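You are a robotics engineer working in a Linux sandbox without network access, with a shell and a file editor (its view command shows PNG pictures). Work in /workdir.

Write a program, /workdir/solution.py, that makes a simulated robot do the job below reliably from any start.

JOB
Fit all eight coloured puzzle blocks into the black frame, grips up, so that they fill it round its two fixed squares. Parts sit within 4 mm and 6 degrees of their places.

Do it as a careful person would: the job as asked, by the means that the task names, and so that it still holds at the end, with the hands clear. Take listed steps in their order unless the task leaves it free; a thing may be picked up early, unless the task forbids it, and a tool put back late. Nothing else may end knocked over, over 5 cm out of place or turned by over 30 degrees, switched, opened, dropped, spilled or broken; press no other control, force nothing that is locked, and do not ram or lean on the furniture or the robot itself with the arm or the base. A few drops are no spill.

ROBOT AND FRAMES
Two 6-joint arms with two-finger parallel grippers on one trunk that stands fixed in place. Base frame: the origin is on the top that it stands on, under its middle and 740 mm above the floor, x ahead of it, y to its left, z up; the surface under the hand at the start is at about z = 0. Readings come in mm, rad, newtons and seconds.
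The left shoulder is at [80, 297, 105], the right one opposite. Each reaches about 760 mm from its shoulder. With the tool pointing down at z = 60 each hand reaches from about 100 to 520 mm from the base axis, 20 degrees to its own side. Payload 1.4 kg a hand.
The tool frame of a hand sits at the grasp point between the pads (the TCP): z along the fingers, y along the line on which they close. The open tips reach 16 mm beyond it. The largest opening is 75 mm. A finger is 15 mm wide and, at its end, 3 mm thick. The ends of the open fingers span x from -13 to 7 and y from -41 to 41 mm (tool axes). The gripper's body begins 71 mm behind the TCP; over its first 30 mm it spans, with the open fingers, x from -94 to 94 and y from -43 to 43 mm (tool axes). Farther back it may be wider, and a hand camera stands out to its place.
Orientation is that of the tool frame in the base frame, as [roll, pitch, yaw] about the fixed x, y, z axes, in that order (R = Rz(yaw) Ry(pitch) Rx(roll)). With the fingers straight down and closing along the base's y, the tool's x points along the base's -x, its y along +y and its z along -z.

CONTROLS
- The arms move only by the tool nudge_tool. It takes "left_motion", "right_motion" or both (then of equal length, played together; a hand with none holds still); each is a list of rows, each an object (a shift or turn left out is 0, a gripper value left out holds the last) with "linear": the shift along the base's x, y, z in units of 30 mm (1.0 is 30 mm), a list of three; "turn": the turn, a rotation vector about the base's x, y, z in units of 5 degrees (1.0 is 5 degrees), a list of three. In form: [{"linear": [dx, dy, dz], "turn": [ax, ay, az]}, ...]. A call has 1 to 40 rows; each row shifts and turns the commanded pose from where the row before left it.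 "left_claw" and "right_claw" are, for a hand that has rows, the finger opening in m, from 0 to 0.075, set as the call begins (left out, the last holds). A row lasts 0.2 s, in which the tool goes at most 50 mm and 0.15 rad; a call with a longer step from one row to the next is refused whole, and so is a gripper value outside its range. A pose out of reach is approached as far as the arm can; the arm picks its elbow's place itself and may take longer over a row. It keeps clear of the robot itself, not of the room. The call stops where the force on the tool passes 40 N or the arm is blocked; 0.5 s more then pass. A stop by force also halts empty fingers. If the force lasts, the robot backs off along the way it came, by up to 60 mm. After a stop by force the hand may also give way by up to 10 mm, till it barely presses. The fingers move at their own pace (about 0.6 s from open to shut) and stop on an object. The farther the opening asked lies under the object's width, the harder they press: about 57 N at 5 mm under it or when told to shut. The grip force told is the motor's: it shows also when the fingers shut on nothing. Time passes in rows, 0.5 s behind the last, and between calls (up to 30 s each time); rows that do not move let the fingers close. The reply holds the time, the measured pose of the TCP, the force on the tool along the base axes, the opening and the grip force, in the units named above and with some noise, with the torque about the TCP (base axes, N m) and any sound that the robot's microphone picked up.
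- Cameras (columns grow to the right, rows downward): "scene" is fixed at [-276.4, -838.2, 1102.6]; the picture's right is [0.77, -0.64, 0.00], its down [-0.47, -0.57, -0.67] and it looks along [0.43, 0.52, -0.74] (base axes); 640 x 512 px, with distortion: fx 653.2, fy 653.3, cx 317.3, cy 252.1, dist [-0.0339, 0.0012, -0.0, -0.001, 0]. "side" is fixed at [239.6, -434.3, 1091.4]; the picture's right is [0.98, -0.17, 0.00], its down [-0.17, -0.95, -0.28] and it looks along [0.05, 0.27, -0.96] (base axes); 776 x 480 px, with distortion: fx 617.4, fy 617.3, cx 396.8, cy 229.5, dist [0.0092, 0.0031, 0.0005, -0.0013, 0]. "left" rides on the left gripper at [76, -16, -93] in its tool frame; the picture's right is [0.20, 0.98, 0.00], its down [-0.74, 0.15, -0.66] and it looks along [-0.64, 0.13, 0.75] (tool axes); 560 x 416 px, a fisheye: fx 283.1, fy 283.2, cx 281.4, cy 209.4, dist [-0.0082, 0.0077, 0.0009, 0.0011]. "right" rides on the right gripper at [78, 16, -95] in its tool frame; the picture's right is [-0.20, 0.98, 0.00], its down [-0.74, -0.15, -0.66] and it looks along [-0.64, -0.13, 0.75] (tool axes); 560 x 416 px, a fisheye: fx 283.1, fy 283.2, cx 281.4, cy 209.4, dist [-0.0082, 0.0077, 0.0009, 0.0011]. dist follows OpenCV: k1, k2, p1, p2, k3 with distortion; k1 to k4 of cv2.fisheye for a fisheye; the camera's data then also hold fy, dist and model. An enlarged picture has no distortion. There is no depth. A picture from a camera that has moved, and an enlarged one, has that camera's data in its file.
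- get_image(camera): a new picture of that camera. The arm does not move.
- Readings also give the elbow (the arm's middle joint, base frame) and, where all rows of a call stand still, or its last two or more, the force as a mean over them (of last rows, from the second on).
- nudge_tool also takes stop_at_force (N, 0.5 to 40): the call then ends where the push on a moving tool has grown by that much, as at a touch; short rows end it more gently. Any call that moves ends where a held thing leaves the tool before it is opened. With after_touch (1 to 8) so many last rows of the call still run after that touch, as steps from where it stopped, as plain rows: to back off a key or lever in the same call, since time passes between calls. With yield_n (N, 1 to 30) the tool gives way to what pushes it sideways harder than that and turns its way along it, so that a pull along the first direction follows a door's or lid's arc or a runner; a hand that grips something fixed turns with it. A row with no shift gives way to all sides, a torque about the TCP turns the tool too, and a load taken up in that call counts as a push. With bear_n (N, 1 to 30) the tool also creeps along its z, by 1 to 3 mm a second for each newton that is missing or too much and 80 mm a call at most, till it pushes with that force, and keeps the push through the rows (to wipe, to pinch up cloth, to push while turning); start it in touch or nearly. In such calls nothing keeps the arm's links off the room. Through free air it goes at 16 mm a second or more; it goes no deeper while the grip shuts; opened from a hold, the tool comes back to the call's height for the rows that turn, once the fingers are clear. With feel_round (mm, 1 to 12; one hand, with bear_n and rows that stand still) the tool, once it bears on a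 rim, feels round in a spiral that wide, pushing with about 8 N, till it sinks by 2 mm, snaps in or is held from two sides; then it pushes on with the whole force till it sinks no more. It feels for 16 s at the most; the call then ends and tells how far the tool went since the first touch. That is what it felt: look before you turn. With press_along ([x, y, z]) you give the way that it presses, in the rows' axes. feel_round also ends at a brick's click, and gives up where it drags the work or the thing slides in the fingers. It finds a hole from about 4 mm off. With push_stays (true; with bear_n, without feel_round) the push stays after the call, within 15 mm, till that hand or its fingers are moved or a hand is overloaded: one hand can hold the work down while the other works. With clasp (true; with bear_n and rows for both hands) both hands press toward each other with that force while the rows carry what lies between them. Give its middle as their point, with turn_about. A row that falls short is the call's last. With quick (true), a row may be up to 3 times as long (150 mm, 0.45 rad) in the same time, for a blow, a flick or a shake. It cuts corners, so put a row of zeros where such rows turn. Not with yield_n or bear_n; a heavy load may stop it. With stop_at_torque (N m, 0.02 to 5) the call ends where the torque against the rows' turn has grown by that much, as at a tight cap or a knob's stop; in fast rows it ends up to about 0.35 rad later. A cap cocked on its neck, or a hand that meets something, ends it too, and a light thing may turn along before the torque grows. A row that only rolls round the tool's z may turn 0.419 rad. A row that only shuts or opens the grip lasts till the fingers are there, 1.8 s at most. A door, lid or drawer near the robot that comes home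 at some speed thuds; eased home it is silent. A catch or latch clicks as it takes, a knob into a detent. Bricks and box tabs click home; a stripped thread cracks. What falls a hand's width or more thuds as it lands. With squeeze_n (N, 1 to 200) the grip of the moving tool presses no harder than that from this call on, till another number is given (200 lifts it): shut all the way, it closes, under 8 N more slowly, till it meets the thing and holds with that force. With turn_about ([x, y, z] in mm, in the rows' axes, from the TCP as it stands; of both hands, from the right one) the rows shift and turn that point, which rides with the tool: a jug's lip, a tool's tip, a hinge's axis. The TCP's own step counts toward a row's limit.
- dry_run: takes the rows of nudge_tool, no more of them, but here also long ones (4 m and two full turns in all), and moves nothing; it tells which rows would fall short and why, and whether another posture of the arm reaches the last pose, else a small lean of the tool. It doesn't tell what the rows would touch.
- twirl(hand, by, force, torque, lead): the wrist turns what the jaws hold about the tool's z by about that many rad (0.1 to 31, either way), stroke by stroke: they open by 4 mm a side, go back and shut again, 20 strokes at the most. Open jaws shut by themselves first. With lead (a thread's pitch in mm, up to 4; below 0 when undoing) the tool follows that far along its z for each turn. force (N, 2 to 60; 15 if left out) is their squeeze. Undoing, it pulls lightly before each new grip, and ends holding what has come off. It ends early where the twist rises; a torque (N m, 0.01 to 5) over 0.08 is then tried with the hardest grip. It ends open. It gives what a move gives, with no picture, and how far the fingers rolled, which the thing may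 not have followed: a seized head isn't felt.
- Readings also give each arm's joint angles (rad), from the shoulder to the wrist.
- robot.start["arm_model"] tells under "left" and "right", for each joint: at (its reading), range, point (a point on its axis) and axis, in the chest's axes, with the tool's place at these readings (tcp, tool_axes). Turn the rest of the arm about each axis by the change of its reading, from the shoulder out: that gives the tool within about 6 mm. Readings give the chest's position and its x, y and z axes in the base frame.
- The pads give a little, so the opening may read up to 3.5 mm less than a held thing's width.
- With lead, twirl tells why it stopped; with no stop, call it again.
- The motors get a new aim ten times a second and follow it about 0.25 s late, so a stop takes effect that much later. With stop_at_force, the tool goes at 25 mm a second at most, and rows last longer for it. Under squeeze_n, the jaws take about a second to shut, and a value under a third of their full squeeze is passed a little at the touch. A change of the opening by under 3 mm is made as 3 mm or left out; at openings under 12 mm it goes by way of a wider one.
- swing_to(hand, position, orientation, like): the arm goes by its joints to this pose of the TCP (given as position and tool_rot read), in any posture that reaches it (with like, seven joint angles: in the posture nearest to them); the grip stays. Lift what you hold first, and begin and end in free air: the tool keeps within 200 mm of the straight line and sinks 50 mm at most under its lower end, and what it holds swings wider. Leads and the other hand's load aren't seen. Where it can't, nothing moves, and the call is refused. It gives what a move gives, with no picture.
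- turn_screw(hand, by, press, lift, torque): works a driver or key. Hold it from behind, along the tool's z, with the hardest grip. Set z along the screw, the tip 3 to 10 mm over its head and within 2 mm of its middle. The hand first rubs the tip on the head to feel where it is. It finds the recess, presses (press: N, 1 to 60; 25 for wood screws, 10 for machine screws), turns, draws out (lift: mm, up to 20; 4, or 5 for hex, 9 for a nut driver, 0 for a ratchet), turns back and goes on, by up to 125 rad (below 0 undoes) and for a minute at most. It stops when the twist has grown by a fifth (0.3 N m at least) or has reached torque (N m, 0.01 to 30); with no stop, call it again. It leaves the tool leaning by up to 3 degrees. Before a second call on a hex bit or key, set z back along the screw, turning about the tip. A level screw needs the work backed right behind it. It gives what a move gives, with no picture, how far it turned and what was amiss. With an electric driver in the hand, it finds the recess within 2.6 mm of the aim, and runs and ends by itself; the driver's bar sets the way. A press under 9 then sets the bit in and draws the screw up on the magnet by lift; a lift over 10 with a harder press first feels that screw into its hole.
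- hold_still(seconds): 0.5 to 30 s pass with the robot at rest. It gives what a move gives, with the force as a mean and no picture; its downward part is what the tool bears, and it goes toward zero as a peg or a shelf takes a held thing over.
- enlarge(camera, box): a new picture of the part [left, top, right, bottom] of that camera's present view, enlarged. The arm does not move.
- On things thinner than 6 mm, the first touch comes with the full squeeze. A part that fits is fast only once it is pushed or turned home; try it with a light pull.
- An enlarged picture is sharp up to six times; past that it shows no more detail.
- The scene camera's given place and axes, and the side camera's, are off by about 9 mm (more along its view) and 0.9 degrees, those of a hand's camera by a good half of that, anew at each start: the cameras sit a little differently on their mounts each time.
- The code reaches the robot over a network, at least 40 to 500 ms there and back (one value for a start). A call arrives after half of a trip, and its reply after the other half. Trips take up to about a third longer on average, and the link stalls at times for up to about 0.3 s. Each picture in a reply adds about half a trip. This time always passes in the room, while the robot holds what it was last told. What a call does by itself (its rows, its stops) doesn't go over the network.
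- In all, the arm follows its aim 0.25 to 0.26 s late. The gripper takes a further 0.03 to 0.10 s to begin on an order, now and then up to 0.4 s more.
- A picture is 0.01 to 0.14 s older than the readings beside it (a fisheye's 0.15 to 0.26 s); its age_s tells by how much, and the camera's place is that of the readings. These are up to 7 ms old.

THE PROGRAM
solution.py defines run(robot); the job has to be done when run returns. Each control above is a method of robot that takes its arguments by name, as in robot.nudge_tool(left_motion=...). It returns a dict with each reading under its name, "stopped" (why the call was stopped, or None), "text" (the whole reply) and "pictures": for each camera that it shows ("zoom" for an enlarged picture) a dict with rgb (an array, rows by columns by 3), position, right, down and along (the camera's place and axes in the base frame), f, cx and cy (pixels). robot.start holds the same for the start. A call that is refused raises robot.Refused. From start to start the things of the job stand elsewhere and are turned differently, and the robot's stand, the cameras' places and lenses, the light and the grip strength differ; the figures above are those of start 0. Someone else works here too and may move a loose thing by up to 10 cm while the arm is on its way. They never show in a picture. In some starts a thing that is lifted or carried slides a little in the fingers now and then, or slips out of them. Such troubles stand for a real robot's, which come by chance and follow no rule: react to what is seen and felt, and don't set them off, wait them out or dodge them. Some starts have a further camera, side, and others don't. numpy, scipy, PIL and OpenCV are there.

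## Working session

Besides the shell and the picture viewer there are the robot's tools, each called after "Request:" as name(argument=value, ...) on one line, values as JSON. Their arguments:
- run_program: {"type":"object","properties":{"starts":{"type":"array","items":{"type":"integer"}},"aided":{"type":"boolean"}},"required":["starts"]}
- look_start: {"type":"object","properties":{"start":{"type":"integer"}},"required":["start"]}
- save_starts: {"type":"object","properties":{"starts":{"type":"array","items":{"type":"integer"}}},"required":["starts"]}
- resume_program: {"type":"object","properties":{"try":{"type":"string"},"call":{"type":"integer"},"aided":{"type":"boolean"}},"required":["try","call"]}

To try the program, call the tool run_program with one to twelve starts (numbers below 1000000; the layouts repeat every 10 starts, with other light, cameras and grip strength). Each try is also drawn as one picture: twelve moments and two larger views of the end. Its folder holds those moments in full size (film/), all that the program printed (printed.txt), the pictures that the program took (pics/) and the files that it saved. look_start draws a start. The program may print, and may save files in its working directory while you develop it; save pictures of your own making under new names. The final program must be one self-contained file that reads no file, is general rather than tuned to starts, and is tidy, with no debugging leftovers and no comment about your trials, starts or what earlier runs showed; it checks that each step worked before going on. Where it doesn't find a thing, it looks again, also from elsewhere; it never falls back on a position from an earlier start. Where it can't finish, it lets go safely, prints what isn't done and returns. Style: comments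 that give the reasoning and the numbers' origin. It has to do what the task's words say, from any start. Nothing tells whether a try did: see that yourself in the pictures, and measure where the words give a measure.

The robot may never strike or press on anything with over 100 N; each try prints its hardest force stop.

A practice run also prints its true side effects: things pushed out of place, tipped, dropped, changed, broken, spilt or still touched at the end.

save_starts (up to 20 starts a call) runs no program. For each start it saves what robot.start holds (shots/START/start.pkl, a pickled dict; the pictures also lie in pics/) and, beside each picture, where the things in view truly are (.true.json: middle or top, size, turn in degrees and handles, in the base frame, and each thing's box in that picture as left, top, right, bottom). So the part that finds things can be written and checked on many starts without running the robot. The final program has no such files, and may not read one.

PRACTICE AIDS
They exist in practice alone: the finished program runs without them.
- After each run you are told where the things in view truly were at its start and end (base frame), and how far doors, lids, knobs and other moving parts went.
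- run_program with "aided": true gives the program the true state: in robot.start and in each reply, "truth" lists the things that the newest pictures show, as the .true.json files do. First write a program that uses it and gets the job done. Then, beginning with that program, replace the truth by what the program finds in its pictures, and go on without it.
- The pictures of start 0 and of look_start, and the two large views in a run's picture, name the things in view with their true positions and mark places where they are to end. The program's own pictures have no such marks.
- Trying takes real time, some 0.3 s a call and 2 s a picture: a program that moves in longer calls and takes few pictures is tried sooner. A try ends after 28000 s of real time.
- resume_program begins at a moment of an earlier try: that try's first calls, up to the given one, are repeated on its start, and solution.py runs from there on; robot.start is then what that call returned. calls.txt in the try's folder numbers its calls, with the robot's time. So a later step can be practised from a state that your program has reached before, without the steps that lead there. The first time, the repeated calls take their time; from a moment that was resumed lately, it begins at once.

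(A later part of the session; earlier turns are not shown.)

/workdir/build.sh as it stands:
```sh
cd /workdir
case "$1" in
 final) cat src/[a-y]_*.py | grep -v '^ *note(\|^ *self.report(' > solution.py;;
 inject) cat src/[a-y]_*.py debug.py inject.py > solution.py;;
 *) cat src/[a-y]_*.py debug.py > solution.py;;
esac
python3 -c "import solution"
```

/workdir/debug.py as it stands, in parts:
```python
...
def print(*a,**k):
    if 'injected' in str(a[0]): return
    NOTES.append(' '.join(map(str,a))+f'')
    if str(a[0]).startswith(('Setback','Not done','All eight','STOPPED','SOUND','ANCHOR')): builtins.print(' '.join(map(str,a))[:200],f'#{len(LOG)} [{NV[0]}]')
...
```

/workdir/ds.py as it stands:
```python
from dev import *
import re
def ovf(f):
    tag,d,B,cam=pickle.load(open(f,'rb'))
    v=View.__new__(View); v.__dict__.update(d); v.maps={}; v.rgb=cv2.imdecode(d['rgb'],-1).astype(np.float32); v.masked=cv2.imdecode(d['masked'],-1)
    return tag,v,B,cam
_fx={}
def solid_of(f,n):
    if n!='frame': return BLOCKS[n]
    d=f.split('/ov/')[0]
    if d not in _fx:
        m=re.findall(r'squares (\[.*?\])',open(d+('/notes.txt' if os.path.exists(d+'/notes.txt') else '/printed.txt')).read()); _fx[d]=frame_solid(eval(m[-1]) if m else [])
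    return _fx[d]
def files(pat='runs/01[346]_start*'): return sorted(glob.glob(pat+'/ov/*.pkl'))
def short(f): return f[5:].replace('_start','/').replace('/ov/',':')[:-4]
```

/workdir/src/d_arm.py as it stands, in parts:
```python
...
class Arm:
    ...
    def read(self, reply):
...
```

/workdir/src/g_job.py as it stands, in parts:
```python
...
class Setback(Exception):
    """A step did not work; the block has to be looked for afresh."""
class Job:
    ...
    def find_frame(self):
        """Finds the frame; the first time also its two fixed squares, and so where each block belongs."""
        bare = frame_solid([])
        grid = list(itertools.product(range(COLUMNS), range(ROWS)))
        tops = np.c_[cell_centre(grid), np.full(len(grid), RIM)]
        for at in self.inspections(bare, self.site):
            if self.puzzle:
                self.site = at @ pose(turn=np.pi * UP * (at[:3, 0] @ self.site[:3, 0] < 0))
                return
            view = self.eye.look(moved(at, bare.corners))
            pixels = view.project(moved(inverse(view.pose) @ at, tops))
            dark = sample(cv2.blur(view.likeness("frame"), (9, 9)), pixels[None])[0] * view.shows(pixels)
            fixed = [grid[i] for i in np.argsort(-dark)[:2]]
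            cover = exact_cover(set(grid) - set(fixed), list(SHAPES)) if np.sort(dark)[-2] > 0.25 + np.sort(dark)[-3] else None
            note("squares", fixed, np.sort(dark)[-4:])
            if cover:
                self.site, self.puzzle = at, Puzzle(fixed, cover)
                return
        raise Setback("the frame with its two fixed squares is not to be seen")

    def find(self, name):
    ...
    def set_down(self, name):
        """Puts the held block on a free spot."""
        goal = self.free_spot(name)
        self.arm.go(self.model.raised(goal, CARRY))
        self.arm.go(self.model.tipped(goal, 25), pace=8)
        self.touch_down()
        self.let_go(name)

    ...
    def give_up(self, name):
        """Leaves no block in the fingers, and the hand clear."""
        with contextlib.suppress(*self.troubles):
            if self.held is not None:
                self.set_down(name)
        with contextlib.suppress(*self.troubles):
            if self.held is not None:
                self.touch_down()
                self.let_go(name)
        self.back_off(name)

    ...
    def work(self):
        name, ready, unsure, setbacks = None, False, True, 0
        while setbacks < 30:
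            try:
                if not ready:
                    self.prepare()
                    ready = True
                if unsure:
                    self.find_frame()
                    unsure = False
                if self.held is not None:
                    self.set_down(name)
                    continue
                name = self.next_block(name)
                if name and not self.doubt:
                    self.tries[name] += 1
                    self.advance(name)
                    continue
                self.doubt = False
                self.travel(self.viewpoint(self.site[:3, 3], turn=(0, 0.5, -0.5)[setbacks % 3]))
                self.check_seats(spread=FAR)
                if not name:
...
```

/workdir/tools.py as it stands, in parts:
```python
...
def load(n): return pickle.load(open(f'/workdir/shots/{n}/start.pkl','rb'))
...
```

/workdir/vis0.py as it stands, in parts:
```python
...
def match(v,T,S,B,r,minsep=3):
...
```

```bash
cd /workdir && python3 -c "
import cv2,numpy as np
fs=['runs/020_start%s/ov/%03d.jpg'%k for k in ((20,90),(22,103),(29,125),(38,150),(20,92),(22,104),(29,126),(38,151))]
ims=[cv2.resize(cv2.imread(f),(480,400)) for f in fs]
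cv2.imwrite('view/a.png',np.vstack([np.hstack(ims[:4]),np.hstack(ims[4:])]))
"
```

```text
(no output)
```

View /workdir/view/a.png

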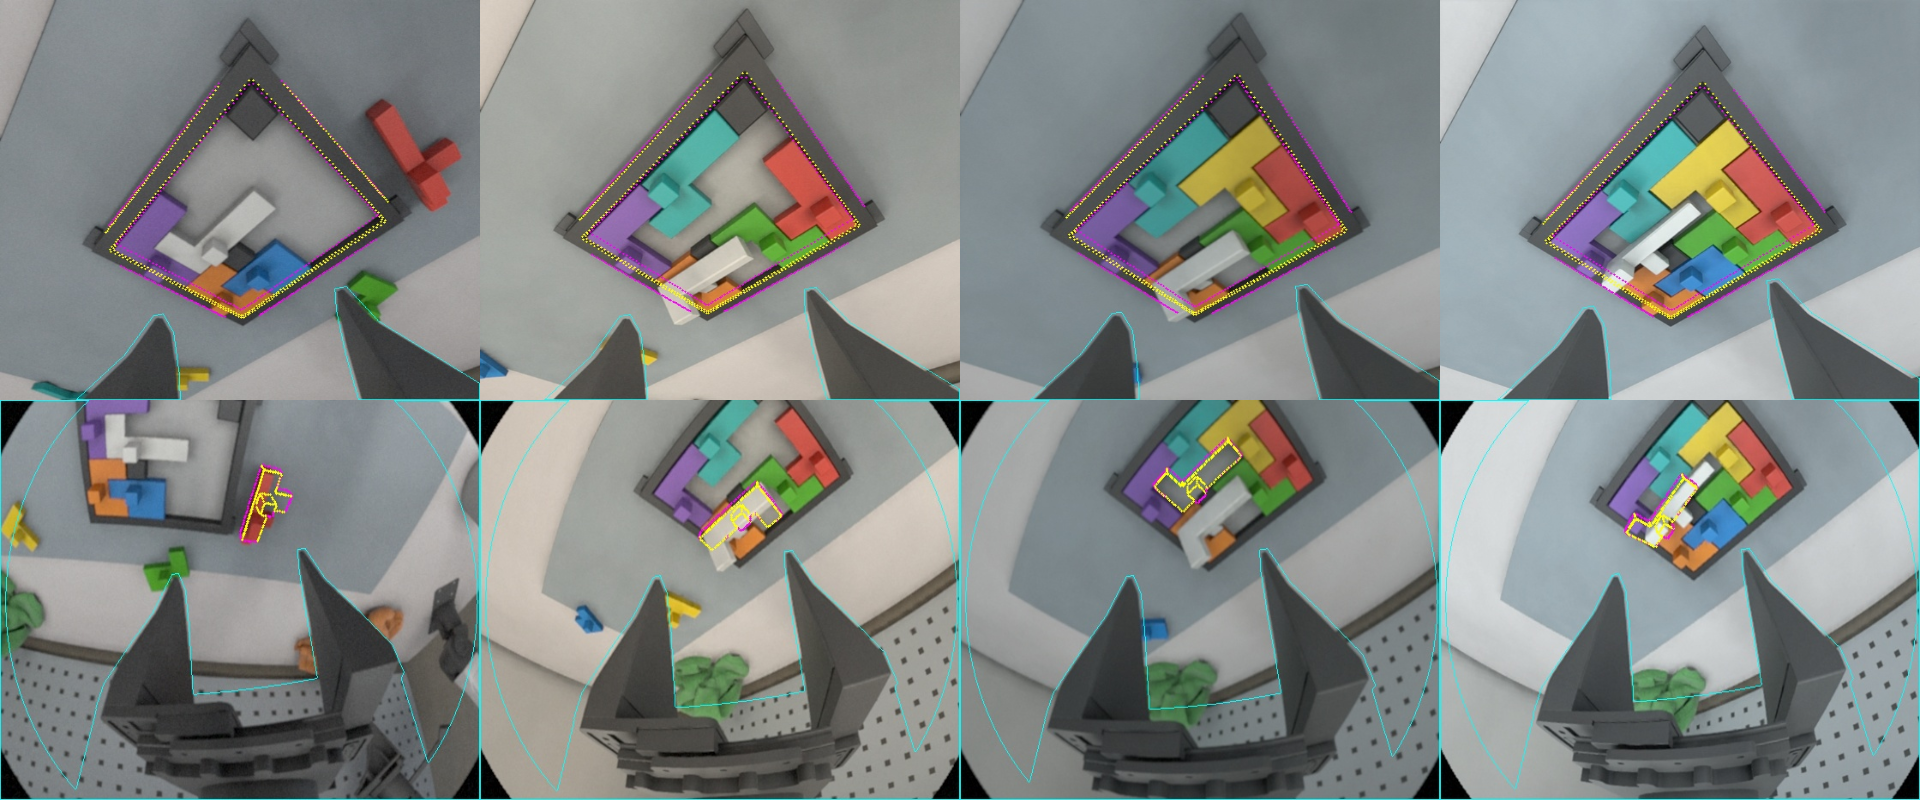

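```bash
cd /workdir && python3 - <<'E'
from ds import *
for d in sorted(glob.glob('runs/01[3-9]_*')+glob.glob('runs/02*')):
    if not os.path.exists(d+'/log.pkl'): continue
    L=pickle.load(open(d+'/log.pkl','rb'))
    for i,(n,kw,r) in enumerate(L):
        if r.get('stopped'):
            g=max(j for j in range(i) if L[j][1].get('right_claw')==0 and L[j][2]['right_grip_width']>8)
            P=[x[2] for x in L[g:i+1] if 'right_position' in x[2]]
            print(d[5:],i+1,r['stopped'][:22],'rows',len(kw['right_motion']),'calls since grip',i-g,'t',round(r['t']-P[0]['t'],1),'from',P[0]['right_position'],'prev',P[-2]['right_position'],'at',r['right_position'],'w',r['right_grip_width'])
E
```

```text
014_start8 67 stopped in row 14 (rig rows 34 calls since grip 3 t 7.1 from [187.6, -146.3, 40.9] prev [186.8, -148.9, 90.3] at [286.3, -171.6, 89.5] w 0.0
014_start8 314 stopped in row 1 (righ rows 27 calls since grip 3 t 4.2 from [344.0, -12.2, 41.6] prev [346.1, -10.1, 88.9] at [346.2, -10.2, 88.7] w 0.0
016_start3 372 stopped in row 11 (rig rows 13 calls since grip 1 t 2.6 from [370.3, 157.8, 46.6] prev [370.3, 157.8, 46.6] at [373.8, 157.8, 97.3] w 0.0
017_start11 31 stopped in row 11 (rig rows 13 calls since grip 1 t 2.7 from [203.1, -199.1, 38.3] prev [203.1, -199.1, 38.3] at [202.4, -199.5, 87.7] w 0.0
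018_start23 576 stopped in row 6 (righ rows 15 calls since grip 3 t 5.6 from [302.1, -341.5, 36.5] prev [300.5, -341.3, 85.1] at [296.6, -275.3, 84.6] w 0.0
020_start29 1382 stopped in row 9 (righ rows 20 calls since grip 3 t 5.7 from [119.1, -141.2, 170.4] prev [119.3, -141.2, 170.1] at [248.2, -125.2, 159.5] w 0.0
```

```bash
cd /workdir && python3 - <<'E'
p='src/g_job.py'; s=open(p).read()
s=s.replace('''                if unsure:
                    self.find_frame()
                    unsure = False
                if self.held is not None:
                    self.set_down(name)
                    continue
''','''                if self.held is not None:
                    self.set_down(name)
                if unsure:
                    self.find_frame()
                    unsure = False
''')
s=s.replace('''        raise Setback("the frame with its two fixed squares is not to be seen")
''','''        if not self.puzzle:  # later on, blocks may hide it; the board's stops hold it where it was
            raise Setback("the frame with its two fixed squares is not to be seen")
''')
open(p,'w').write(s)
E
sh build.sh; cat > judge.py <<'E'
import sys,glob,re
for d in sorted(glob.glob('runs/%03d_*'%int(sys.argv[1]))):
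    N=open(d+'/notes.txt').read().splitlines()
    print(d[5:],'sinks',sum(l.startswith('floor') for l in N),'gates',sum(l.startswith('gate') for l in N),'setdowns',sum(l.startswith('rough') for l in N),'minseat',min([float(l.split()[2]) for l in N if l.startswith('seat')] or [0]),'minclose',sorted(float(l.split()[3].split('/')[0]) for l in N if re.match(r' *\[\d+\] close',l))[:3])
E
```

```text
(no output)
```

Request:
run_program(starts=[30,31,32,33,34,35,36,37,39,48,16,19], aided=true)

```text
start 30: the program ran to its end; ended at 767 s after 421 calls; force stops 0; side effects: none; picture: runs/021_start30/film.png
truly, at the start (base frame, mm): puzzle block middle [173.0, 62.0, 19.0], turned -70.0 degrees; puzzle block middle [469.0, -132.0, 22.0], turned 59.0 degrees; puzzle block middle [319.0, -368.0, 22.0], turned -107.0 degrees; puzzle block middle [93.0, -161.0, 21.0], turned 99.0 degrees; puzzle block middle [588.0, -319.0, 22.0], turned -7.0 degrees; puzzle block middle [406.0, -385.0, 22.0], turned -137.0 degrees; puzzle block middle [291.0, 15.0, 22.0], turned -53.0 degrees; puzzle block middle [632.0, -471.0, 20.0], turned 18.0 degrees; puzzle frame middle [378.0, -237.0, 16.0], turned -45.0 degrees; puzzle board middle [378.0, -237.0, 7.0], turned -45.0 degrees; orange t-shirt middle [307.0, 210.0, 35.0], its own corners (two of the hem, then the upper outer ends) [[247.0, 164.0, 2.0], [295.0, 227.0, 2.0], [392.0, 148.0, 1.0], [209.0, 229.0, 1.0]], the middle of its top edge [412.0, 229.0, 2.0], 17% lying open; green t-shirt middle [828.0, -309.0, 38.0], its own corners (two of the hem, then the upper outer ends) [[884.0, -333.0, 2.0], [820.0, -321.0, 1.0], [771.0, -227.0, 1.0], [852.0, -259.0, 1.0]], the middle of its top edge [812.0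, -285.0, 64.0], 16% lying open
truly, at the end (base frame, mm): puzzle block middle [358.0, -187.0, 27.0], turned -45.0 degrees; puzzle block middle [386.0, -202.0, 27.0], turned 135.0 degrees; puzzle block middle [422.0, -224.0, 27.0], turned -45.0 degrees; puzzle block middle [436.0, -252.0, 27.0], turned -45.0 degrees; puzzle block middle [344.0, -216.0, 27.0], turned -45.0 degrees; puzzle block middle [372.0, -259.0, 27.0], turned -45.0 degrees; puzzle block middle [386.0, -287.0, 27.0], turned -45.0 degrees; puzzle block middle [344.0, -259.0, 27.0], turned -45.0 degrees; puzzle frame middle [378.0, -237.0, 16.0], turned -45.0 degrees; puzzle board middle [378.0, -237.0, 7.0], turned -45.0 degrees; orange t-shirt middle [307.0, 210.0, 35.0], its own corners (two of the hem, then the upper outer ends) [[247.0, 164.0, 2.0], [295.0, 227.0, 2.0], [392.0, 148.0, 1.0], [209.0, 229.0, 1.0]], the middle of its top edge [412.0, 229.0, 2.0], 17% lying open
All eight blocks are in the frame. #421 [100]

start 31: the program ran to its end; ended at 937 s after 457 calls; force stops 0; side effects: none; picture: runs/021_start31/film.png
truly, at the start (base frame, mm): puzzle block middle [285.0, 23.0, 22.0], turned -8.0 degrees; puzzle block middle [500.0, -103.0, 22.0], turned -103.0 degrees; puzzle block middle [389.0, -353.0, 22.0], turned 138.0 degrees; puzzle block middle [193.0, -50.0, 22.0], turned 106.0 degrees; puzzle block middle [600.0, -222.0, 22.0], turned 113.0 degrees; puzzle block middle [515.0, -422.0, 22.0], turned 135.0 degrees; puzzle block middle [222.0, -224.0, 20.0], turned 135.0 degrees; puzzle block middle [677.0, -408.0, 22.0], turned 52.0 degrees; orange t-shirt middle [342.0, 246.0, 35.0], its own corners (two of the hem, then the upper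 outer ends) [[283.0, 199.0, 2.0], [330.0, 263.0, 2.0], [427.0, 183.0, 1.0], [244.0, 264.0, 1.0]], the middle of its top edge [449.0, 266.0, 2.0], 18% lying open; puzzle frame middle [414.0, -202.0, 16.0], turned -45.0 degrees; puzzle board middle [414.0, -202.0, 7.0], turned -45.0 degrees
truly, at the end (base frame, mm): puzzle block middle [393.0, -151.0, 27.0], turned -45.0 degrees; puzzle block middle [422.0, -166.0, 27.0], turned -45.0 degrees; puzzle block middle [457.0, -187.0, 27.0], turned -45.0 degrees; puzzle block middle [472.0, -215.0, 27.0], turned -45.0 degrees; puzzle block middle [379.0, -179.0, 27.0], turned -45.0 degrees; puzzle block middle [408.0, -222.0, 27.0], turned -45.0 degrees; puzzle block middle [421.0, -251.0, 27.0], turned -45.0 degrees; puzzle block middle [380.0, -222.0, 27.0], turned -45.0 degrees; puzzle frame middle [414.0, -201.0, 16.0], turned -45.0 degrees; orange t-shirt middle [342.0, 246.0, 35.0], its own corners (two of the hem, then the upper outer ends) [[283.0, 199.0, 2.0], [330.0, 263.0, 2.0], [427.0, 183.0, 1.0], [244.0, 264.0, 1.0]], the middle of its top edge [449.0, 266.0, 2.0], 18% lying open; puzzle board middle [414.0, -202.0, 7.0], turned -45.0 degrees
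Setback with the teal block: it is not as it should be in the fingers #395 [96]
All eight blocks are in the frame. #457 [110]

start 32: the program ran to its end; ended at 1019 s after 471 calls; force stops 0; side effects: none; picture: runs/021_start32/film.png
truly, at the start (base frame, mm): puzzle block middle [187.0, 63.0, 20.0], turned -89.0 degrees; puzzle block middle [463.0, -63.0, 22.0], turned -57.0 degrees; puzzle block middle [617.0, -471.0, 22.0], turned -171.0 degrees; puzzle block middle [231.0, -24.0, 22.0], turned 53.0 degrees; puzzle block middle [606.0, -305.0, 22.0], turned -129.0 degrees; puzzle block middle [553.0, -382.0, 22.0], turned -167.0 degrees; puzzle block middle [175.0, -94.0, 22.0], turned -39.0 degrees; puzzle block middle [369.0, -367.0, 20.0], turned -50.0 degrees; orange t-shirt middle [342.0, 246.0, 34.0], its own corners (two of the hem, then the upper outer ends) [[283.0, 199.0, 2.0], [330.0, 263.0, 2.0], [427.0, 183.0, 1.0], [244.0, 264.0, 1.0]], the middle of its top edge [449.0, 266.0, 2.0], 18% lying open; puzzle frame middle [414.0, -202.0, 16.0], turned -45.0 degrees; puzzle board middle [414.0, -202.0, 7.0], turned -45.0 degrees
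truly, at the end (base frame, mm): puzzle block middle [393.0, -152.0, 27.0], turned -45.0 degrees; puzzle block middle [422.0, -166.0, 27.0], turned 135.0 degrees; puzzle block middle [457.0, -187.0, 27.0], turned -45.0 degrees; puzzle block middle [471.0, -215.0, 27.0], turned -45.0 degrees; puzzle block middle [380.0, -180.0, 27.0], turned -45.0 degrees; puzzle block middle [408.0, -223.0, 27.0], turned -45.0 degrees; puzzle block middle [422.0, -251.0, 27.0], turned -45.0 degrees; puzzle block middle [380.0, -223.0, 27.0], turned -45.0 degrees; puzzle frame middle [414.0, -201.0, 16.0], turned -45.0 degrees; orange t-shirt middle [342.0, 246.0, 34.0], its own corners (two of the hem, then the upper outer ends) [[283.0, 199.0, 2.0], [330.0, 263.0, 2.0], [427.0, 183.0, 1.0], [244.0, 264.0, 1.0]], the middle of its top edge [449.0, 266.0, 2.0], 18% lying open; puzzle board middle [414.0, -201.0, 7.0], turned -45.0 degrees
All eight blocks are in the frame. #471 [108]

start 33: the program ran to its end; ended at 825 s after 428 calls; force stops 0; side effects: none; picture: runs/021_start33/film.png
truly, at the start (base frame, mm): puzzle block middle [361.0, 164.0, 20.0], turned -172.0 degrees; puzzle block middle [401.0, -45.0, 22.0], turned 95.0 degrees; puzzle block middle [258.0, -390.0, 22.0], turned 167.0 degrees; puzzle block middle [290.0, 140.0, 22.0], turned 101.0 degrees; puzzle block middle [291.0, -51.0, 22.0], turned 171.0 degrees; puzzle block middle [291.0, -489.0, 22.0], turned -120.0 degrees; puzzle block middle [156.0, -177.0, 22.0], turned -22.0 degrees; puzzle block middle [405.0, -493.0, 22.0], turned 69.0 degrees; puzzle frame middle [300.0, -185.0, 16.0], turned -90.0 degrees; puzzle board middle [300.0, -185.0, 7.0], turned -90.0 degrees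; orange t-shirt middle [566.0, 181.0, 35.0], its own corners (two of the hem, then the upper outer ends) [[491.0, 191.0, 2.0], [569.0, 202.0, 2.0], [582.0, 77.0, 1.0], [510.0, 264.0, 1.0]], the middle of its top edge [653.0, 121.0, 2.0], 17% lying open; green t-shirt middle [567.0, -554.0, 38.0], its own corners (two of the hem, then the upper outer ends) [[589.0, -611.0, 2.0], [553.0, -556.0, 1.0], [585.0, -456.0, 1.0], [620.0, -536.0, 1.0]], the middle of its top edge [572.0, -526.0, 64.0], 16% lying open
truly, at the end (base frame, mm): puzzle block middle [321.0, -134.0, 27.0], turned -89.0 degrees; puzzle block middle [331.0, -164.0, 27.0], turned -89.0 degrees; puzzle block middle [341.0, -204.0, 27.0], turned -89.0 degrees; puzzle block middle [331.0, -235.0, 27.0], turned -90.0 degrees; puzzle block middle [291.0, -144.0, 27.0], turned -90.0 degrees; puzzle block middle [281.0, -194.0, 27.0], turned -89.0 degrees; puzzle block middle [272.0, -224.0, 27.0], turned -89.0 degrees; puzzle block middle [261.0, -174.0, 27.0], turned -89.0 degrees; puzzle frame middle [301.0, -185.0, 16.0], turned -90.0 degrees; puzzle board middle [300.0, -185.0, 7.0], turned -90.0 degrees; orange t-shirt middle [566.0, 181.0, 35.0], its own corners (two of the hem, then the upper outer ends) [[491.0, 191.0, 2.0], [569.0, 202.0, 2.0], [582.0, 77.0, 1.0], [510.0, 264.0, 1.0]], the middle of its top edge [653.0, 121.0, 2.0], 17% lying open
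STOPPED 234 stopped in row 9 (right hand): the held thing left the tool; the commanded pose is now the measured one #234 [61]
Setback with the green block: stopped in row 9 (right hand): the held thing left the tool; the commanded pose is now the measured one #234 [61]
All eight blocks are in the frame. #428 [103]

start 34: the program ran to its end; ended at 945 s after 445 calls; force stops 0; side effects: none; picture: runs/021_start34/film.png
truly, at the start (base frame, mm): puzzle block middle [184.0, 59.0, 20.0], turned 53.0 degrees; puzzle block middle [382.0, 3.0, 22.0], turned -74.0 degrees; puzzle block middle [592.0, -463.0, 22.0], turned 173.0 degrees; puzzle block middle [242.0, -12.0, 22.0], turned -87.0 degrees; puzzle block middle [553.0, -118.0, 18.0], turned 24.0 degrees; puzzle block middle [422.0, -428.0, 19.0], turned -58.0 degrees; puzzle block middle [240.0, -172.0, 22.0], turned 163.0 degrees; puzzle block middle [712.0, -353.0, 22.0], turned 17.0 degrees; orange t-shirt middle [342.0, 246.0, 34.0], its own corners (two of the hem, then the upper outer ends) [[283.0, 199.0, 2.0], [330.0, 263.0, 2.0], [427.0, 183.0, 1.0], [244.0, 264.0, 1.0]], the middle of its top edge [449.0, 266.0, 2.0], 18% lying open; puzzle frame middle [414.0, -202.0, 16.0], turned -45.0 degrees; puzzle board middle [414.0, -202.0, 7.0], turned -45.0 degrees
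truly, at the end (base frame, mm): puzzle block middle [392.0, -152.0, 27.0], turned -45.0 degrees; puzzle block middle [421.0, -165.0, 27.0], turned 135.0 degrees; puzzle block middle [456.0, -187.0, 27.0], turned -45.0 degrees; puzzle block middle [470.0, -215.0, 27.0], turned -45.0 degrees; puzzle block middle [378.0, -179.0, 27.0], turned -45.0 degrees; puzzle block middle [406.0, -222.0, 27.0], turned -45.0 degrees; puzzle block middle [420.0, -251.0, 27.0], turned -45.0 degrees; puzzle block middle [378.0, -222.0, 27.0], turned -45.0 degrees; puzzle frame middle [414.0, -201.0, 16.0], turned -45.0 degrees; orange t-shirt middle [342.0, 246.0, 34.0], its own corners (two of the hem, then the upper outer ends) [[283.0, 199.0, 2.0], [330.0, 263.0, 2.0], [427.0, 183.0, 1.0], [244.0, 264.0, 1.0]], the middle of its top edge [449.0, 266.0, 2.0], 18% lying open; puzzle board middle [414.0, -202.0, 7.0], turned -45.0 degrees
All eight blocks are in the frame. #445 [112]

start 35: the program ran to its end; ended at 1010 s after 431 calls; force stops 0; side effects: none; picture: runs/021_start35/film.png
truly, at the start (base frame, mm): puzzle block middle [193.0, -18.0, 22.0], turned 66.0 degrees; puzzle block middle [484.0, -158.0, 22.0], turned -9.0 degrees; puzzle block middle [537.0, -400.0, 22.0], turned -137.0 degrees; puzzle block middle [72.0, -140.0, 21.0], turned -94.0 degrees; puzzle block middle [563.0, -236.0, 22.0], turned -65.0 degrees; puzzle block middle [557.0, -488.0, 22.0], turned -1.0 degrees; puzzle block middle [208.0, -247.0, 22.0], turned -69.0 degrees; puzzle block middle [626.0, -320.0, 22.0], turned 109.0 degrees; orange t-shirt middle [307.0, 210.0, 35.0], its own corners (two of the hem, then the upper outer ends) [[247.0, 164.0, 2.0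], [295.0, 227.0, 2.0], [392.0, 148.0, 1.0], [209.0, 229.0, 1.0]], the middle of its top edge [412.0, 229.0, 2.0], 17% lying open; puzzle frame middle [378.0, -237.0, 16.0], turned -45.0 degrees; puzzle board middle [378.0, -237.0, 7.0], turned -45.0 degrees
truly, at the end (base frame, mm): puzzle block middle [357.0, -188.0, 27.0], turned -45.0 degrees; puzzle block middle [386.0, -202.0, 27.0], turned 135.0 degrees; puzzle block middle [421.0, -223.0, 27.0], turned -45.0 degrees; puzzle block middle [435.0, -251.0, 27.0], turned -46.0 degrees; puzzle block middle [343.0, -216.0, 27.0], turned -45.0 degrees; puzzle block middle [372.0, -259.0, 27.0], turned -45.0 degrees; puzzle block middle [386.0, -287.0, 27.0], turned -45.0 degrees; puzzle block middle [343.0, -259.0, 27.0], turned -45.0 degrees; puzzle frame middle [378.0, -237.0, 16.0], turned -45.0 degrees; puzzle board middle [378.0, -237.0, 7.0], turned -45.0 degrees; orange t-shirt middle [307.0, 210.0, 35.0], its own corners (two of the hem, then the upper outer ends) [[247.0, 164.0, 2.0], [295.0, 227.0, 2.0], [392.0, 148.0, 1.0], [209.0, 229.0, 1.0]], the middle of its top edge [412.0, 229.0, 2.0], 17% lying open
All eight blocks are in the frame. #431 [103]

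start 36: the program ran to its end; ended at 993 s after 490 calls; force stops 0; side effects: none; picture: runs/021_start36/film.png
truly, at the start (base frame, mm): puzzle block middle [157.0, 27.0, 21.0], turned -26.0 degrees; puzzle block middle [385.0, -23.0, 22.0], turned 158.0 degrees; puzzle block middle [508.0, -384.0, 22.0], turned 22.0 degrees; puzzle block middle [122.0, -88.0, 22.0], turned 120.0 degrees; puzzle block middle [582.0, -170.0, 22.0], turned -5.0 degrees; puzzle block middle [562.0, -435.0, 22.0], turned 45.0 degrees; puzzle block middle [303.0, 25.0, 22.0], turned -108.0 degrees; puzzle block middle [666.0, -311.0, 22.0], turned -79.0 degrees; orange t-shirt middle [341.0, 247.0, 34.0], its own corners (two of the hem, then the upper outer ends) [[283.0, 199.0, 2.0], [330.0, 263.0, 2.0], [427.0, 183.0, 1.0], [244.0, 264.0, 1.0]], the middle of its top edge [449.0, 267.0, 2.0], 18% lying open; puzzle frame middle [414.0, -202.0, 16.0], turned -45.0 degrees; puzzle board middle [414.0, -202.0, 7.0], turned -45.0 degrees
truly, at the end (base frame, mm): puzzle block middle [393.0, -151.0, 27.0], turned -45.0 degrees; puzzle block middle [421.0, -165.0, 27.0], turned -45.0 degrees; puzzle block middle [456.0, -186.0, 27.0], turned -45.0 degrees; puzzle block middle [471.0, -215.0, 27.0], turned -45.0 degrees; puzzle block middle [379.0, -179.0, 27.0], turned -45.0 degrees; puzzle block middle [407.0, -221.0, 27.0], turned -45.0 degrees; puzzle block middle [421.0, -250.0, 27.0], turned -45.0 degrees; puzzle block middle [378.0, -222.0, 27.0], turned -44.0 degrees; puzzle frame middle [414.0, -201.0, 16.0], turned -45.0 degrees; orange t-shirt middle [341.0, 247.0, 34.0], its own corners (two of the hem, then the upper outer ends) [[283.0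, 199.0, 2.0], [330.0, 263.0, 2.0], [427.0, 183.0, 1.0], [244.0, 264.0, 1.0]], the middle of its top edge [449.0, 267.0, 2.0], 18% lying open; puzzle board middle [414.0, -201.0, 7.0], turned -45.0 degrees
All eight blocks are in the frame. #490 [108]

start 37: the program ran to its end; ended at 934 s after 490 calls; force stops 0; side effects: none; picture: runs/021_start37/film.png
truly, at the start (base frame, mm): puzzle block middle [204.0, 107.0, 18.0], turned 65.0 degrees; puzzle block middle [330.0, -42.0, 22.0], turned 154.0 degrees; puzzle block middle [512.0, -378.0, 22.0], turned 83.0 degrees; puzzle block middle [223.0, 4.0, 22.0], turned -58.0 degrees; puzzle block middle [576.0, -247.0, 22.0], turned 40.0 degrees; puzzle block middle [300.0, -280.0, 22.0], turned 89.0 degrees; puzzle block middle [224.0, -155.0, 22.0], turned 133.0 degrees; puzzle block middle [666.0, -290.0, 22.0], turned 170.0 degrees; orange t-shirt middle [342.0, 246.0, 35.0], its own corners (two of the hem, then the upper outer ends) [[283.0, 199.0, 2.0], [330.0, 263.0, 2.0], [427.0, 183.0, 1.0], [244.0, 264.0, 1.0]], the middle of its top edge [449.0, 266.0, 2.0], 17% lying open; puzzle frame middle [414.0, -202.0, 16.0], turned -45.0 degrees; puzzle board middle [414.0, -202.0, 7.0], turned -45.0 degrees
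truly, at the end (base frame, mm): puzzle block middle [392.0, -151.0, 27.0], turned -45.0 degrees; puzzle block middle [420.0, -165.0, 27.0], turned -45.0 degrees; puzzle block middle [456.0, -186.0, 27.0], turned -46.0 degrees; puzzle block middle [470.0, -215.0, 27.0], turned -45.0 degrees; puzzle block middle [378.0, -179.0, 27.0], turned -44.0 degrees; puzzle block middle [406.0, -221.0, 27.0], turned -45.0 degrees; puzzle block middle [420.0, -251.0, 27.0], turned -45.0 degrees; puzzle block middle [378.0, -222.0, 27.0], turned -45.0 degrees; puzzle frame middle [414.0, -201.0, 16.0], turned -45.0 degrees; orange t-shirt middle [342.0, 246.0, 35.0], its own corners (two of the hem, then the upper outer ends) [[283.0, 199.0, 2.0], [330.0, 263.0, 2.0], [427.0, 183.0, 1.0], [244.0, 264.0, 1.0]], the middle of its top edge [449.0, 266.0, 2.0], 17% lying open; puzzle board middle [414.0, -202.0, 7.0], turned -45.0 degrees
Setback with the blue block: it is no longer where it was #266 [63]
All eight blocks are in the frame. #490 [114]

start 39: the program ran to its end; ended at 745 s after 394 calls; force stops 0; side effects: none; picture: runs/021_start39/film.png
truly, at the start (base frame, mm): puzzle block middle [207.0, -59.0, 22.0], turned 69.0 degrees; puzzle block middle [381.0, 12.0, 22.0], turned 123.0 degrees; puzzle block middle [639.0, -301.0, 22.0], turned -88.0 degrees; puzzle block middle [156.0, 35.0, 19.0], turned 49.0 degrees; puzzle block middle [537.0, -260.0, 22.0], turned 149.0 degrees; puzzle block middle [571.0, -363.0, 22.0], turned -138.0 degrees; puzzle block middle [276.0, 59.0, 22.0], turned -55.0 degrees; puzzle block middle [343.0, -279.0, 22.0], turned -50.0 degrees; orange t-shirt middle [342.0, 246.0, 34.0], its own corners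 (two of the hem, then the upper outer ends) [[283.0, 199.0, 2.0], [330.0, 263.0, 2.0], [427.0, 183.0, 1.0], [244.0, 264.0, 1.0]], the middle of its top edge [449.0, 266.0, 2.0], 18% lying open; puzzle frame middle [414.0, -202.0, 16.0], turned -45.0 degrees; puzzle board middle [414.0, -202.0, 7.0], turned -45.0 degrees
truly, at the end (base frame, mm): puzzle block middle [393.0, -152.0, 27.0], turned -45.0 degrees; puzzle block middle [422.0, -167.0, 27.0], turned -45.0 degrees; puzzle block middle [458.0, -188.0, 27.0], turned -45.0 degrees; puzzle block middle [471.0, -216.0, 27.0], turned -45.0 degrees; puzzle block middle [380.0, -181.0, 27.0], turned -45.0 degrees; puzzle block middle [408.0, -223.0, 27.0], turned -45.0 degrees; puzzle block middle [421.0, -252.0, 27.0], turned -45.0 degrees; puzzle block middle [379.0, -224.0, 27.0], turned -45.0 degrees; puzzle frame middle [414.0, -202.0, 16.0], turned -45.0 degrees; orange t-shirt middle [342.0, 246.0, 34.0], its own corners (two of the hem, then the upper outer ends) [[283.0, 199.0, 2.0], [330.0, 263.0, 2.0], [427.0, 183.0, 1.0], [244.0, 264.0, 1.0]], the middle of its top edge [449.0, 266.0, 2.0], 18% lying open; puzzle board middle [414.0, -202.0, 7.0], turned -45.0 degrees
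All eight blocks are in the frame. #394 [96]

start 48: the program ran to its end; ended at 896 s after 482 calls; force stops 0; side effects: none; picture: runs/021_start48/film.png
truly, at the start (base frame, mm): puzzle block middle [156.0, 32.0, 22.0], turned -57.0 degrees; puzzle block middle [344.0, -22.0, 22.0], turned -122.0 degrees; puzzle block middle [255.0, -315.0, 22.0], turned 69.0 degrees; puzzle block middle [125.0, -73.0, 22.0], turned -149.0 degrees; puzzle block middle [474.0, -136.0, 22.0], turned 10.0 degrees; puzzle block middle [549.0, -417.0, 22.0], turned 81.0 degrees; puzzle block middle [197.0, -180.0, 22.0], turned 100.0 degrees; puzzle block middle [355.0, -400.0, 22.0], turned 136.0 degrees; puzzle frame middle [378.0, -237.0, 16.0], turned -45.0 degrees; puzzle board middle [378.0, -237.0, 7.0], turned -45.0 degrees; orange t-shirt middle [307.0, 210.0, 35.0], its own corners (two of the hem, then the upper outer ends) [[247.0, 164.0, 2.0], [295.0, 227.0, 2.0], [392.0, 148.0, 1.0], [209.0, 229.0, 1.0]], the middle of its top edge [412.0, 229.0, 2.0], 17% lying open; green t-shirt middle [828.0, -309.0, 38.0], its own corners (two of the hem, then the upper outer ends) [[884.0, -333.0, 2.0], [820.0, -321.0, 1.0], [771.0, -227.0, 1.0], [852.0, -259.0, 1.0]], the middle of its top edge [812.0, -285.0, 64.0], 16% lying open
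truly, at the end (base frame, mm): puzzle block middle [358.0, -187.0, 27.0], turned -45.0 degrees; puzzle block middle [387.0, -201.0, 27.0], turned -45.0 degrees; puzzle block middle [422.0, -222.0, 27.0], turned -45.0 degrees; puzzle block middle [436.0, -251.0, 27.0], turned -46.0 degrees; puzzle block middle [345.0, -215.0, 27.0], turned -45.0 degrees; puzzle block middle [373.0, -258.0, 27.0], turned -46.0 degrees; puzzle block middle [386.0, -287.0, 27.0], turned -45.0 degrees; puzzle block middle [345.0, -258.0, 27.0], turned -45.0 degrees; puzzle frame middle [379.0, -237.0, 16.0], turned -45.0 degrees; puzzle board middle [378.0, -237.0, 7.0], turned -45.0 degrees; orange t-shirt middle [307.0, 210.0, 35.0], its own corners (two of the hem, then the upper outer ends) [[247.0, 164.0, 2.0], [295.0, 227.0, 2.0], [392.0, 148.0, 1.0], [209.0, 229.0, 1.0]], the middle of its top edge [412.0, 229.0, 2.0], 17% lying open
Setback with the red block: the fingers do not get to its grip #263 [62]
Setback with the white block: it is no longer where it was #428 [102]
All eight blocks are in the frame. #482 [118]

start 16: the program ran to its end; ended at 873 s after 456 calls; force stops 0; side effects: none; picture: runs/021_start16/film.png
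truly, at the start (base frame, mm): puzzle block middle [157.0, 27.0, 21.0], turned -26.0 degrees; puzzle block middle [385.0, -23.0, 22.0], turned 158.0 degrees; puzzle block middle [508.0, -384.0, 22.0], turned 22.0 degrees; puzzle block middle [122.0, -88.0, 22.0], turned 120.0 degrees; puzzle block middle [582.0, -170.0, 22.0], turned -5.0 degrees; puzzle block middle [562.0, -435.0, 22.0], turned 45.0 degrees; puzzle block middle [303.0, 25.0, 22.0], turned -108.0 degrees; puzzle block middle [666.0, -311.0, 22.0], turned -79.0 degrees; orange t-shirt middle [341.0, 247.0, 34.0], its own corners (two of the hem, then the upper outer ends) [[283.0, 199.0, 2.0], [330.0, 263.0, 2.0], [427.0, 183.0, 1.0], [244.0, 264.0, 1.0]], the middle of its top edge [449.0, 267.0, 2.0], 18% lying open; puzzle frame middle [414.0, -202.0, 16.0], turned -45.0 degrees; puzzle board middle [414.0, -202.0, 7.0], turned -45.0 degrees
truly, at the end (base frame, mm): puzzle block middle [393.0, -151.0, 27.0], turned -45.0 degrees; puzzle block middle [421.0, -165.0, 27.0], turned -45.0 degrees; puzzle block middle [456.0, -186.0, 27.0], turned -45.0 degrees; puzzle block middle [471.0, -214.0, 27.0], turned -45.0 degrees; puzzle block middle [379.0, -179.0, 27.0], turned -45.0 degrees; puzzle block middle [407.0, -222.0, 27.0], turned -44.0 degrees; puzzle block middle [421.0, -250.0, 27.0], turned -45.0 degrees; puzzle block middle [379.0, -222.0, 27.0], turned -44.0 degrees; puzzle frame middle [414.0, -201.0, 16.0], turned -45.0 degrees; orange t-shirt middle [341.0, 247.0, 34.0], its own corners (two of the hem, then the upper outer ends) [[283.0, 199.0, 2.0], [330.0, 263.0, 2.0], [427.0, 183.0, 1.0], [244.0, 264.0, 1.0]], the middle of its top edge [449.0, 267.0, 2.0], 18% lying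 open; puzzle board middle [414.0, -201.0, 7.0], turned -45.0 degrees
All eight blocks are in the frame. #456 [108]

start 19: the program ran to its end; ended at 718 s after 384 calls; force stops 0; side effects: none; picture: runs/021_start19/film.png
truly, at the start (base frame, mm): puzzle block middle [207.0, -59.0, 22.0], turned 69.0 degrees; puzzle block middle [381.0, 12.0, 22.0], turned 123.0 degrees; puzzle block middle [639.0, -301.0, 22.0], turned -88.0 degrees; puzzle block middle [156.0, 35.0, 19.0], turned 49.0 degrees; puzzle block middle [537.0, -260.0, 22.0], turned 149.0 degrees; puzzle block middle [571.0, -363.0, 22.0], turned -138.0 degrees; puzzle block middle [276.0, 59.0, 22.0], turned -55.0 degrees; puzzle block middle [343.0, -279.0, 22.0], turned -50.0 degrees; orange t-shirt middle [342.0, 246.0, 34.0], its own corners (two of the hem, then the upper outer ends) [[283.0, 199.0, 2.0], [330.0, 263.0, 2.0], [427.0, 183.0, 1.0], [244.0, 264.0, 1.0]], the middle of its top edge [449.0, 266.0, 2.0], 18% lying open; puzzle frame middle [414.0, -202.0, 16.0], turned -45.0 degrees; puzzle board middle [414.0, -202.0, 7.0], turned -45.0 degrees
truly, at the end (base frame, mm): puzzle block middle [393.0, -152.0, 27.0], turned -45.0 degrees; puzzle block middle [422.0, -166.0, 27.0], turned -45.0 degrees; puzzle block middle [457.0, -188.0, 27.0], turned -45.0 degrees; puzzle block middle [471.0, -215.0, 27.0], turned -45.0 degrees; puzzle block middle [379.0, -180.0, 27.0], turned -45.0 degrees; puzzle block middle [408.0, -223.0, 27.0], turned -45.0 degrees; puzzle block middle [422.0, -251.0, 27.0], turned -45.0 degrees; puzzle block middle [379.0, -223.0, 27.0], turned -45.0 degrees; puzzle frame middle [414.0, -201.0, 16.0], turned -45.0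 degrees; orange t-shirt middle [342.0, 246.0, 34.0], its own corners (two of the hem, then the upper outer ends) [[283.0, 199.0, 2.0], [330.0, 263.0, 2.0], [427.0, 183.0, 1.0], [244.0, 264.0, 1.0]], the middle of its top edge [449.0, 266.0, 2.0], 18% lying open; puzzle board middle [414.0, -202.0, 7.0], turned -45.0 degrees
All eight blocks are in the frame. #384 [95]
```

```bash
cd /workdir; wc -l src/*; cat build.sh; cat src/a_geom.py
```

```text
  179 src/a_geom.py
  261 src/b_view.py
   92 src/c_find.py
  200 src/d_arm.py
   79 src/e_eye.py
   86 src/f_plan.py
  502 src/g_job.py
 1399 total
cd /workdir
case "$1" in
 final) cat src/[a-y]_*.py | grep -v '^ *note(\|^ *self.report(' > solution.py;;
 inject) cat src/[a-y]_*.py debug.py inject.py > solution.py;;
 *) cat src/[a-y]_*.py debug.py > solution.py;;
esac
python3 -c "import solution"
import contextlib
import copy
import itertools

import cv2
import numpy as np
from scipy.optimize import least_squares
from scipy.spatial import cKDTree
from scipy.spatial.transform import Rotation

# ---------------------------------------------------------------- the parts (mm)
CELL, COLUMNS, ROWS = 20.0, 7, 6
GAP = 0.41
FOOT, THICK, TOP, CHAMFER, GRIP, TALL = 1.3, 10.6, 11.25, 0.45, 6.3, 27.45
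WALL, RIM, BEVEL = 9.95, 11.05, 1.35
BOARD_Z, FLOOR_Z = 8.0, 13.0
BOARD = np.array([335.0, 140.0])
SHAPES = {
    "red": [(0, 0), (-1, 0), (1, 0), (2, 0), (0, 1)],
    "orange": [(0, 0), (-1, 0), (1, 0), (-1, 1), (1, 1)],
    "yellow": [(0, 0), (0, 1), (-1, -1), (0, -1), (1, -1)],
    "green": [(0, 0), (-1, 0), (1, 0), (1, 1), (-1, -1)],
    "teal": [(0, 0), (1, 0), (2, 0), (0, -1), (-1, -1)],
    "blue": [(0, 0), (-1, 0), (1, 0), (0, -1), (1, -1)],
    "purple": [(0, 0), (0, 1), (0, -1), (-1, -1), (-2, -1)],
    "white": [(0, 0), (1, 0), (-1, 0), (-2, 0), (1, -1)],
}
HUES = {"red": 2, "orange": 23, "yellow": 48, "green": 108, "teal": 175, "blue": 212, "purple": 268}
UP = np.array([0.0, 0.0, 1.0])


# ---------------------------------------------------------------- rigid poses (4 x 4)
def pose(shift=(0, 0, 0), turn=(0, 0, 0)):
    """A pose from a shift and a rotation vector."""
    T = np.eye(4)
    T[:3, :3] = cv2.Rodrigues(np.array(turn, float))[0]
    T[:3, 3] = shift
    return T


def inverse(T):
    out = np.eye(4)
    out[:3, :3] = T[:3, :3].T
    out[:3, 3] = -T[:3, :3].T @ T[:3, 3]
    return out


def moved(T, points):
    return np.asarray(points) @ T[:3, :3].T + T[:3, 3]


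def turn_of(T):
    return Rotation.from_matrix(T[:3, :3]).as_rotvec()


def six(T):
    return np.r_[T[:3, 3], turn_of(T)]


def yaw_of(T):
    return np.arctan2(T[1, 0] - T[0, 1], T[0, 0] + T[1, 1])


def tilt_of(T):
    return np.arccos(np.clip(T[2, 2], -1, 1))


def unit(v):
    return v / (np.linalg.norm(v, axis=-1, keepdims=True) + 1e-12)


# ---------------------------------------------------------------- solid models
def rectangle(x, y, half_x, half_y):
    return np.array([[x - half_x, y - half_y], [x + half_x, y - half_y],
                     [x + half_x, y + half_y], [x - half_x, y + half_y]])


def outline(cells, inset):
    """The corners of a block's outline, anticlockwise, so far inside its cells."""
    after = {}
    for x, y in cells:
        for dx, dy in ((0, -1), (1, 0), (0, 1), (-1, 0)):
            if (x + dx, y + dy) not in cells:
                after[2 * x + dx + dy, 2 * y + dy - dx] = (2 * x + dx - dy, 2 * y + dy + dx)
    ring = [min(after)]
    while after[ring[-1]] != ring[0]:
        ring.append(after[ring[-1]])
    ring = np.array(ring, float)
    way = np.sign(np.roll(ring, -1, 0) - ring)
    inward = np.c_[-way[:, 1], way[:, 0]]
    corners = ring * CELL / 2 + inset * (inward + np.roll(inward, 1, 0))
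    return corners[(way != np.roll(way, 1, 0)).any(1)]


def ring_edges(corners, z, face=1, spare=1.5):
    """Samples round a level ring: point, direction and the normals of the two faces that meet there.

    face is -1 for a ring under its side; spare is left free at each corner."""
    out = []
    for corner, side in zip(corners, np.roll(corners, -1, 0) - corners):
        length, way = np.linalg.norm(side), np.r_[unit(side), 0]
        out += [(np.r_[corner, z] + s * way, way, face * UP, np.cross(way, UP))
                for s in np.linspace(spare, length - spare, 7 * round(length / CELL))]
    return out


def post_edges(corners, low, high):
    """The same for the upright edges at a ring's corners."""
    normals = np.cross(np.c_[unit(np.roll(corners, -1, 0) - corners), np.zeros(len(corners))], UP)
    return [((*corner, z), UP, normals[i], normals[i - 1])
            for i, corner in enumerate(corners) for z in np.linspace(low, high, 6)[1:-1]]


class Solid:
    """Edge samples to fit a part by, boxes that tell what it hides, and points inside it that show its colour."""

    def __init__(self, name, edges, boxes, core=()):
        self.name, self.core = name, np.reshape(core, (-1, 3))
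        self.points, self.ways, self.first, self.second = np.array(edges, float).transpose(1, 0, 2)
        self.boxes = np.array(boxes, float)
        self.corners = np.array([list(itertools.product(*box.T)) for box in self.boxes])

    def crossed(self, points, eye):
        """Whether each line of sight meets the solid before its point, and whether behind it."""
        step = eye - points
        step = 1 / np.where(np.abs(step) < 1e-9, 1e-9, step)
        enter, leave = -np.inf, np.inf
        for k in range(3):
            a, b = ((self.boxes[:, side, k, None] - points[:, k]) * step[:, k] for side in (0, 1))
            enter, leave = np.maximum(enter, np.minimum(a, b)), np.minimum(leave, np.maximum(a, b))
        met = leave > enter
        return (met & (leave > 0) & (enter < 1)).any(0), (met & (leave <= 0)).any(0)


def block_solid(name):
    """A block; its origin is under the middle of its grip."""
    cells = SHAPES[name]
    spans = [(a, b) for a in cells for b in cells if a != b and a[0] <= b[0] and a[1] <= b[1]
             and all((x, y) in cells for x in range(a[0], b[0] + 1) for y in range(a[1], b[1] + 1))]
    spans = [(a, b) for a, b in spans
             if not any((c, d) != (a, b) and min(*np.subtract(a, c), *np.subtract(d, b)) >= 0 for c, d in spans)]
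    body, grip = outline(cells, GAP), rectangle(0, 0, GRIP, GRIP)
    edges = ring_edges(body, FOOT, -1) + post_edges(body, FOOT, THICK)
    edges += ring_edges(grip, TOP) + ring_edges(grip, TALL) + post_edges(grip, TOP, TALL)
    boxes = [[(-GRIP, -GRIP, TOP), (GRIP, GRIP, TALL)]]
    for inset, top in ((GAP, THICK), (GAP + CHAMFER, TOP)):
        half = CELL / 2 - inset
        edges += ring_edges(outline(cells, inset), top)
        boxes += [[(*(CELL * np.array(a) - half), FOOT), (*(CELL * np.array(b) + half), top)] for a, b in spans]
    core = [(CELL * x + dx, CELL * y + dy, THICK - 2) for x, y in cells for dx in (-4, 4) for dy in (-4, 4)]
    return Solid(name, edges, boxes, core)


def cell_centre(cell):
    return CELL * (np.array(cell, float) - [(COLUMNS - 1) / 2, (ROWS - 1) / 2])


def frame_solid(fixed):
    """The frame with the given fixed squares; its origin is in the middle of its floor."""
    x, y = COLUMNS * CELL / 2 + GAP, ROWS * CELL / 2 + GAP
    X, Y, half = x + WALL, y + WALL, CELL / 2 - GAP
    inner, outer, side = rectangle(0, 0, x, y)[::-1], rectangle(0, 0, X, Y), RIM - BEVEL
    edges = ring_edges(inner, 0, -1) + ring_edges(inner, side)
    edges += ring_edges(rectangle(0, 0, x + BEVEL, y + BEVEL)[::-1], RIM)
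    # The outer edges are left out near the corners, where the board's black stops touch them.
    edges += ring_edges(outer, 0, -1, spare=22) + ring_edges(outer, RIM, spare=22)
    boxes = []
    for inset, top in ((0, side), (BEVEL, RIM)):
        boxes += [[(-X, -Y, 0), (-x - inset, Y, top)], [(x + inset, -Y, 0), (X, Y, top)],
                  [(-X, -Y, 0), (X, -y - inset, top)], [(-X, y + inset, 0), (X, Y, top)]]
        for centre in map(cell_centre, fixed):
            boxes.append([(*(centre - half + inset), 0), (*(centre + half - inset), top)])
            edges += ring_edges(rectangle(*centre, half - inset, half - inset), top)
    for centre in map(cell_centre, fixed):
        edges += ring_edges(rectangle(*centre, half, half), 0, -1) + post_edges(rectangle(*centre, half, half), 0, side)
    return Solid("frame", edges, boxes)


BLOCKS = {name: block_solid(name) for name in SHAPES}
```

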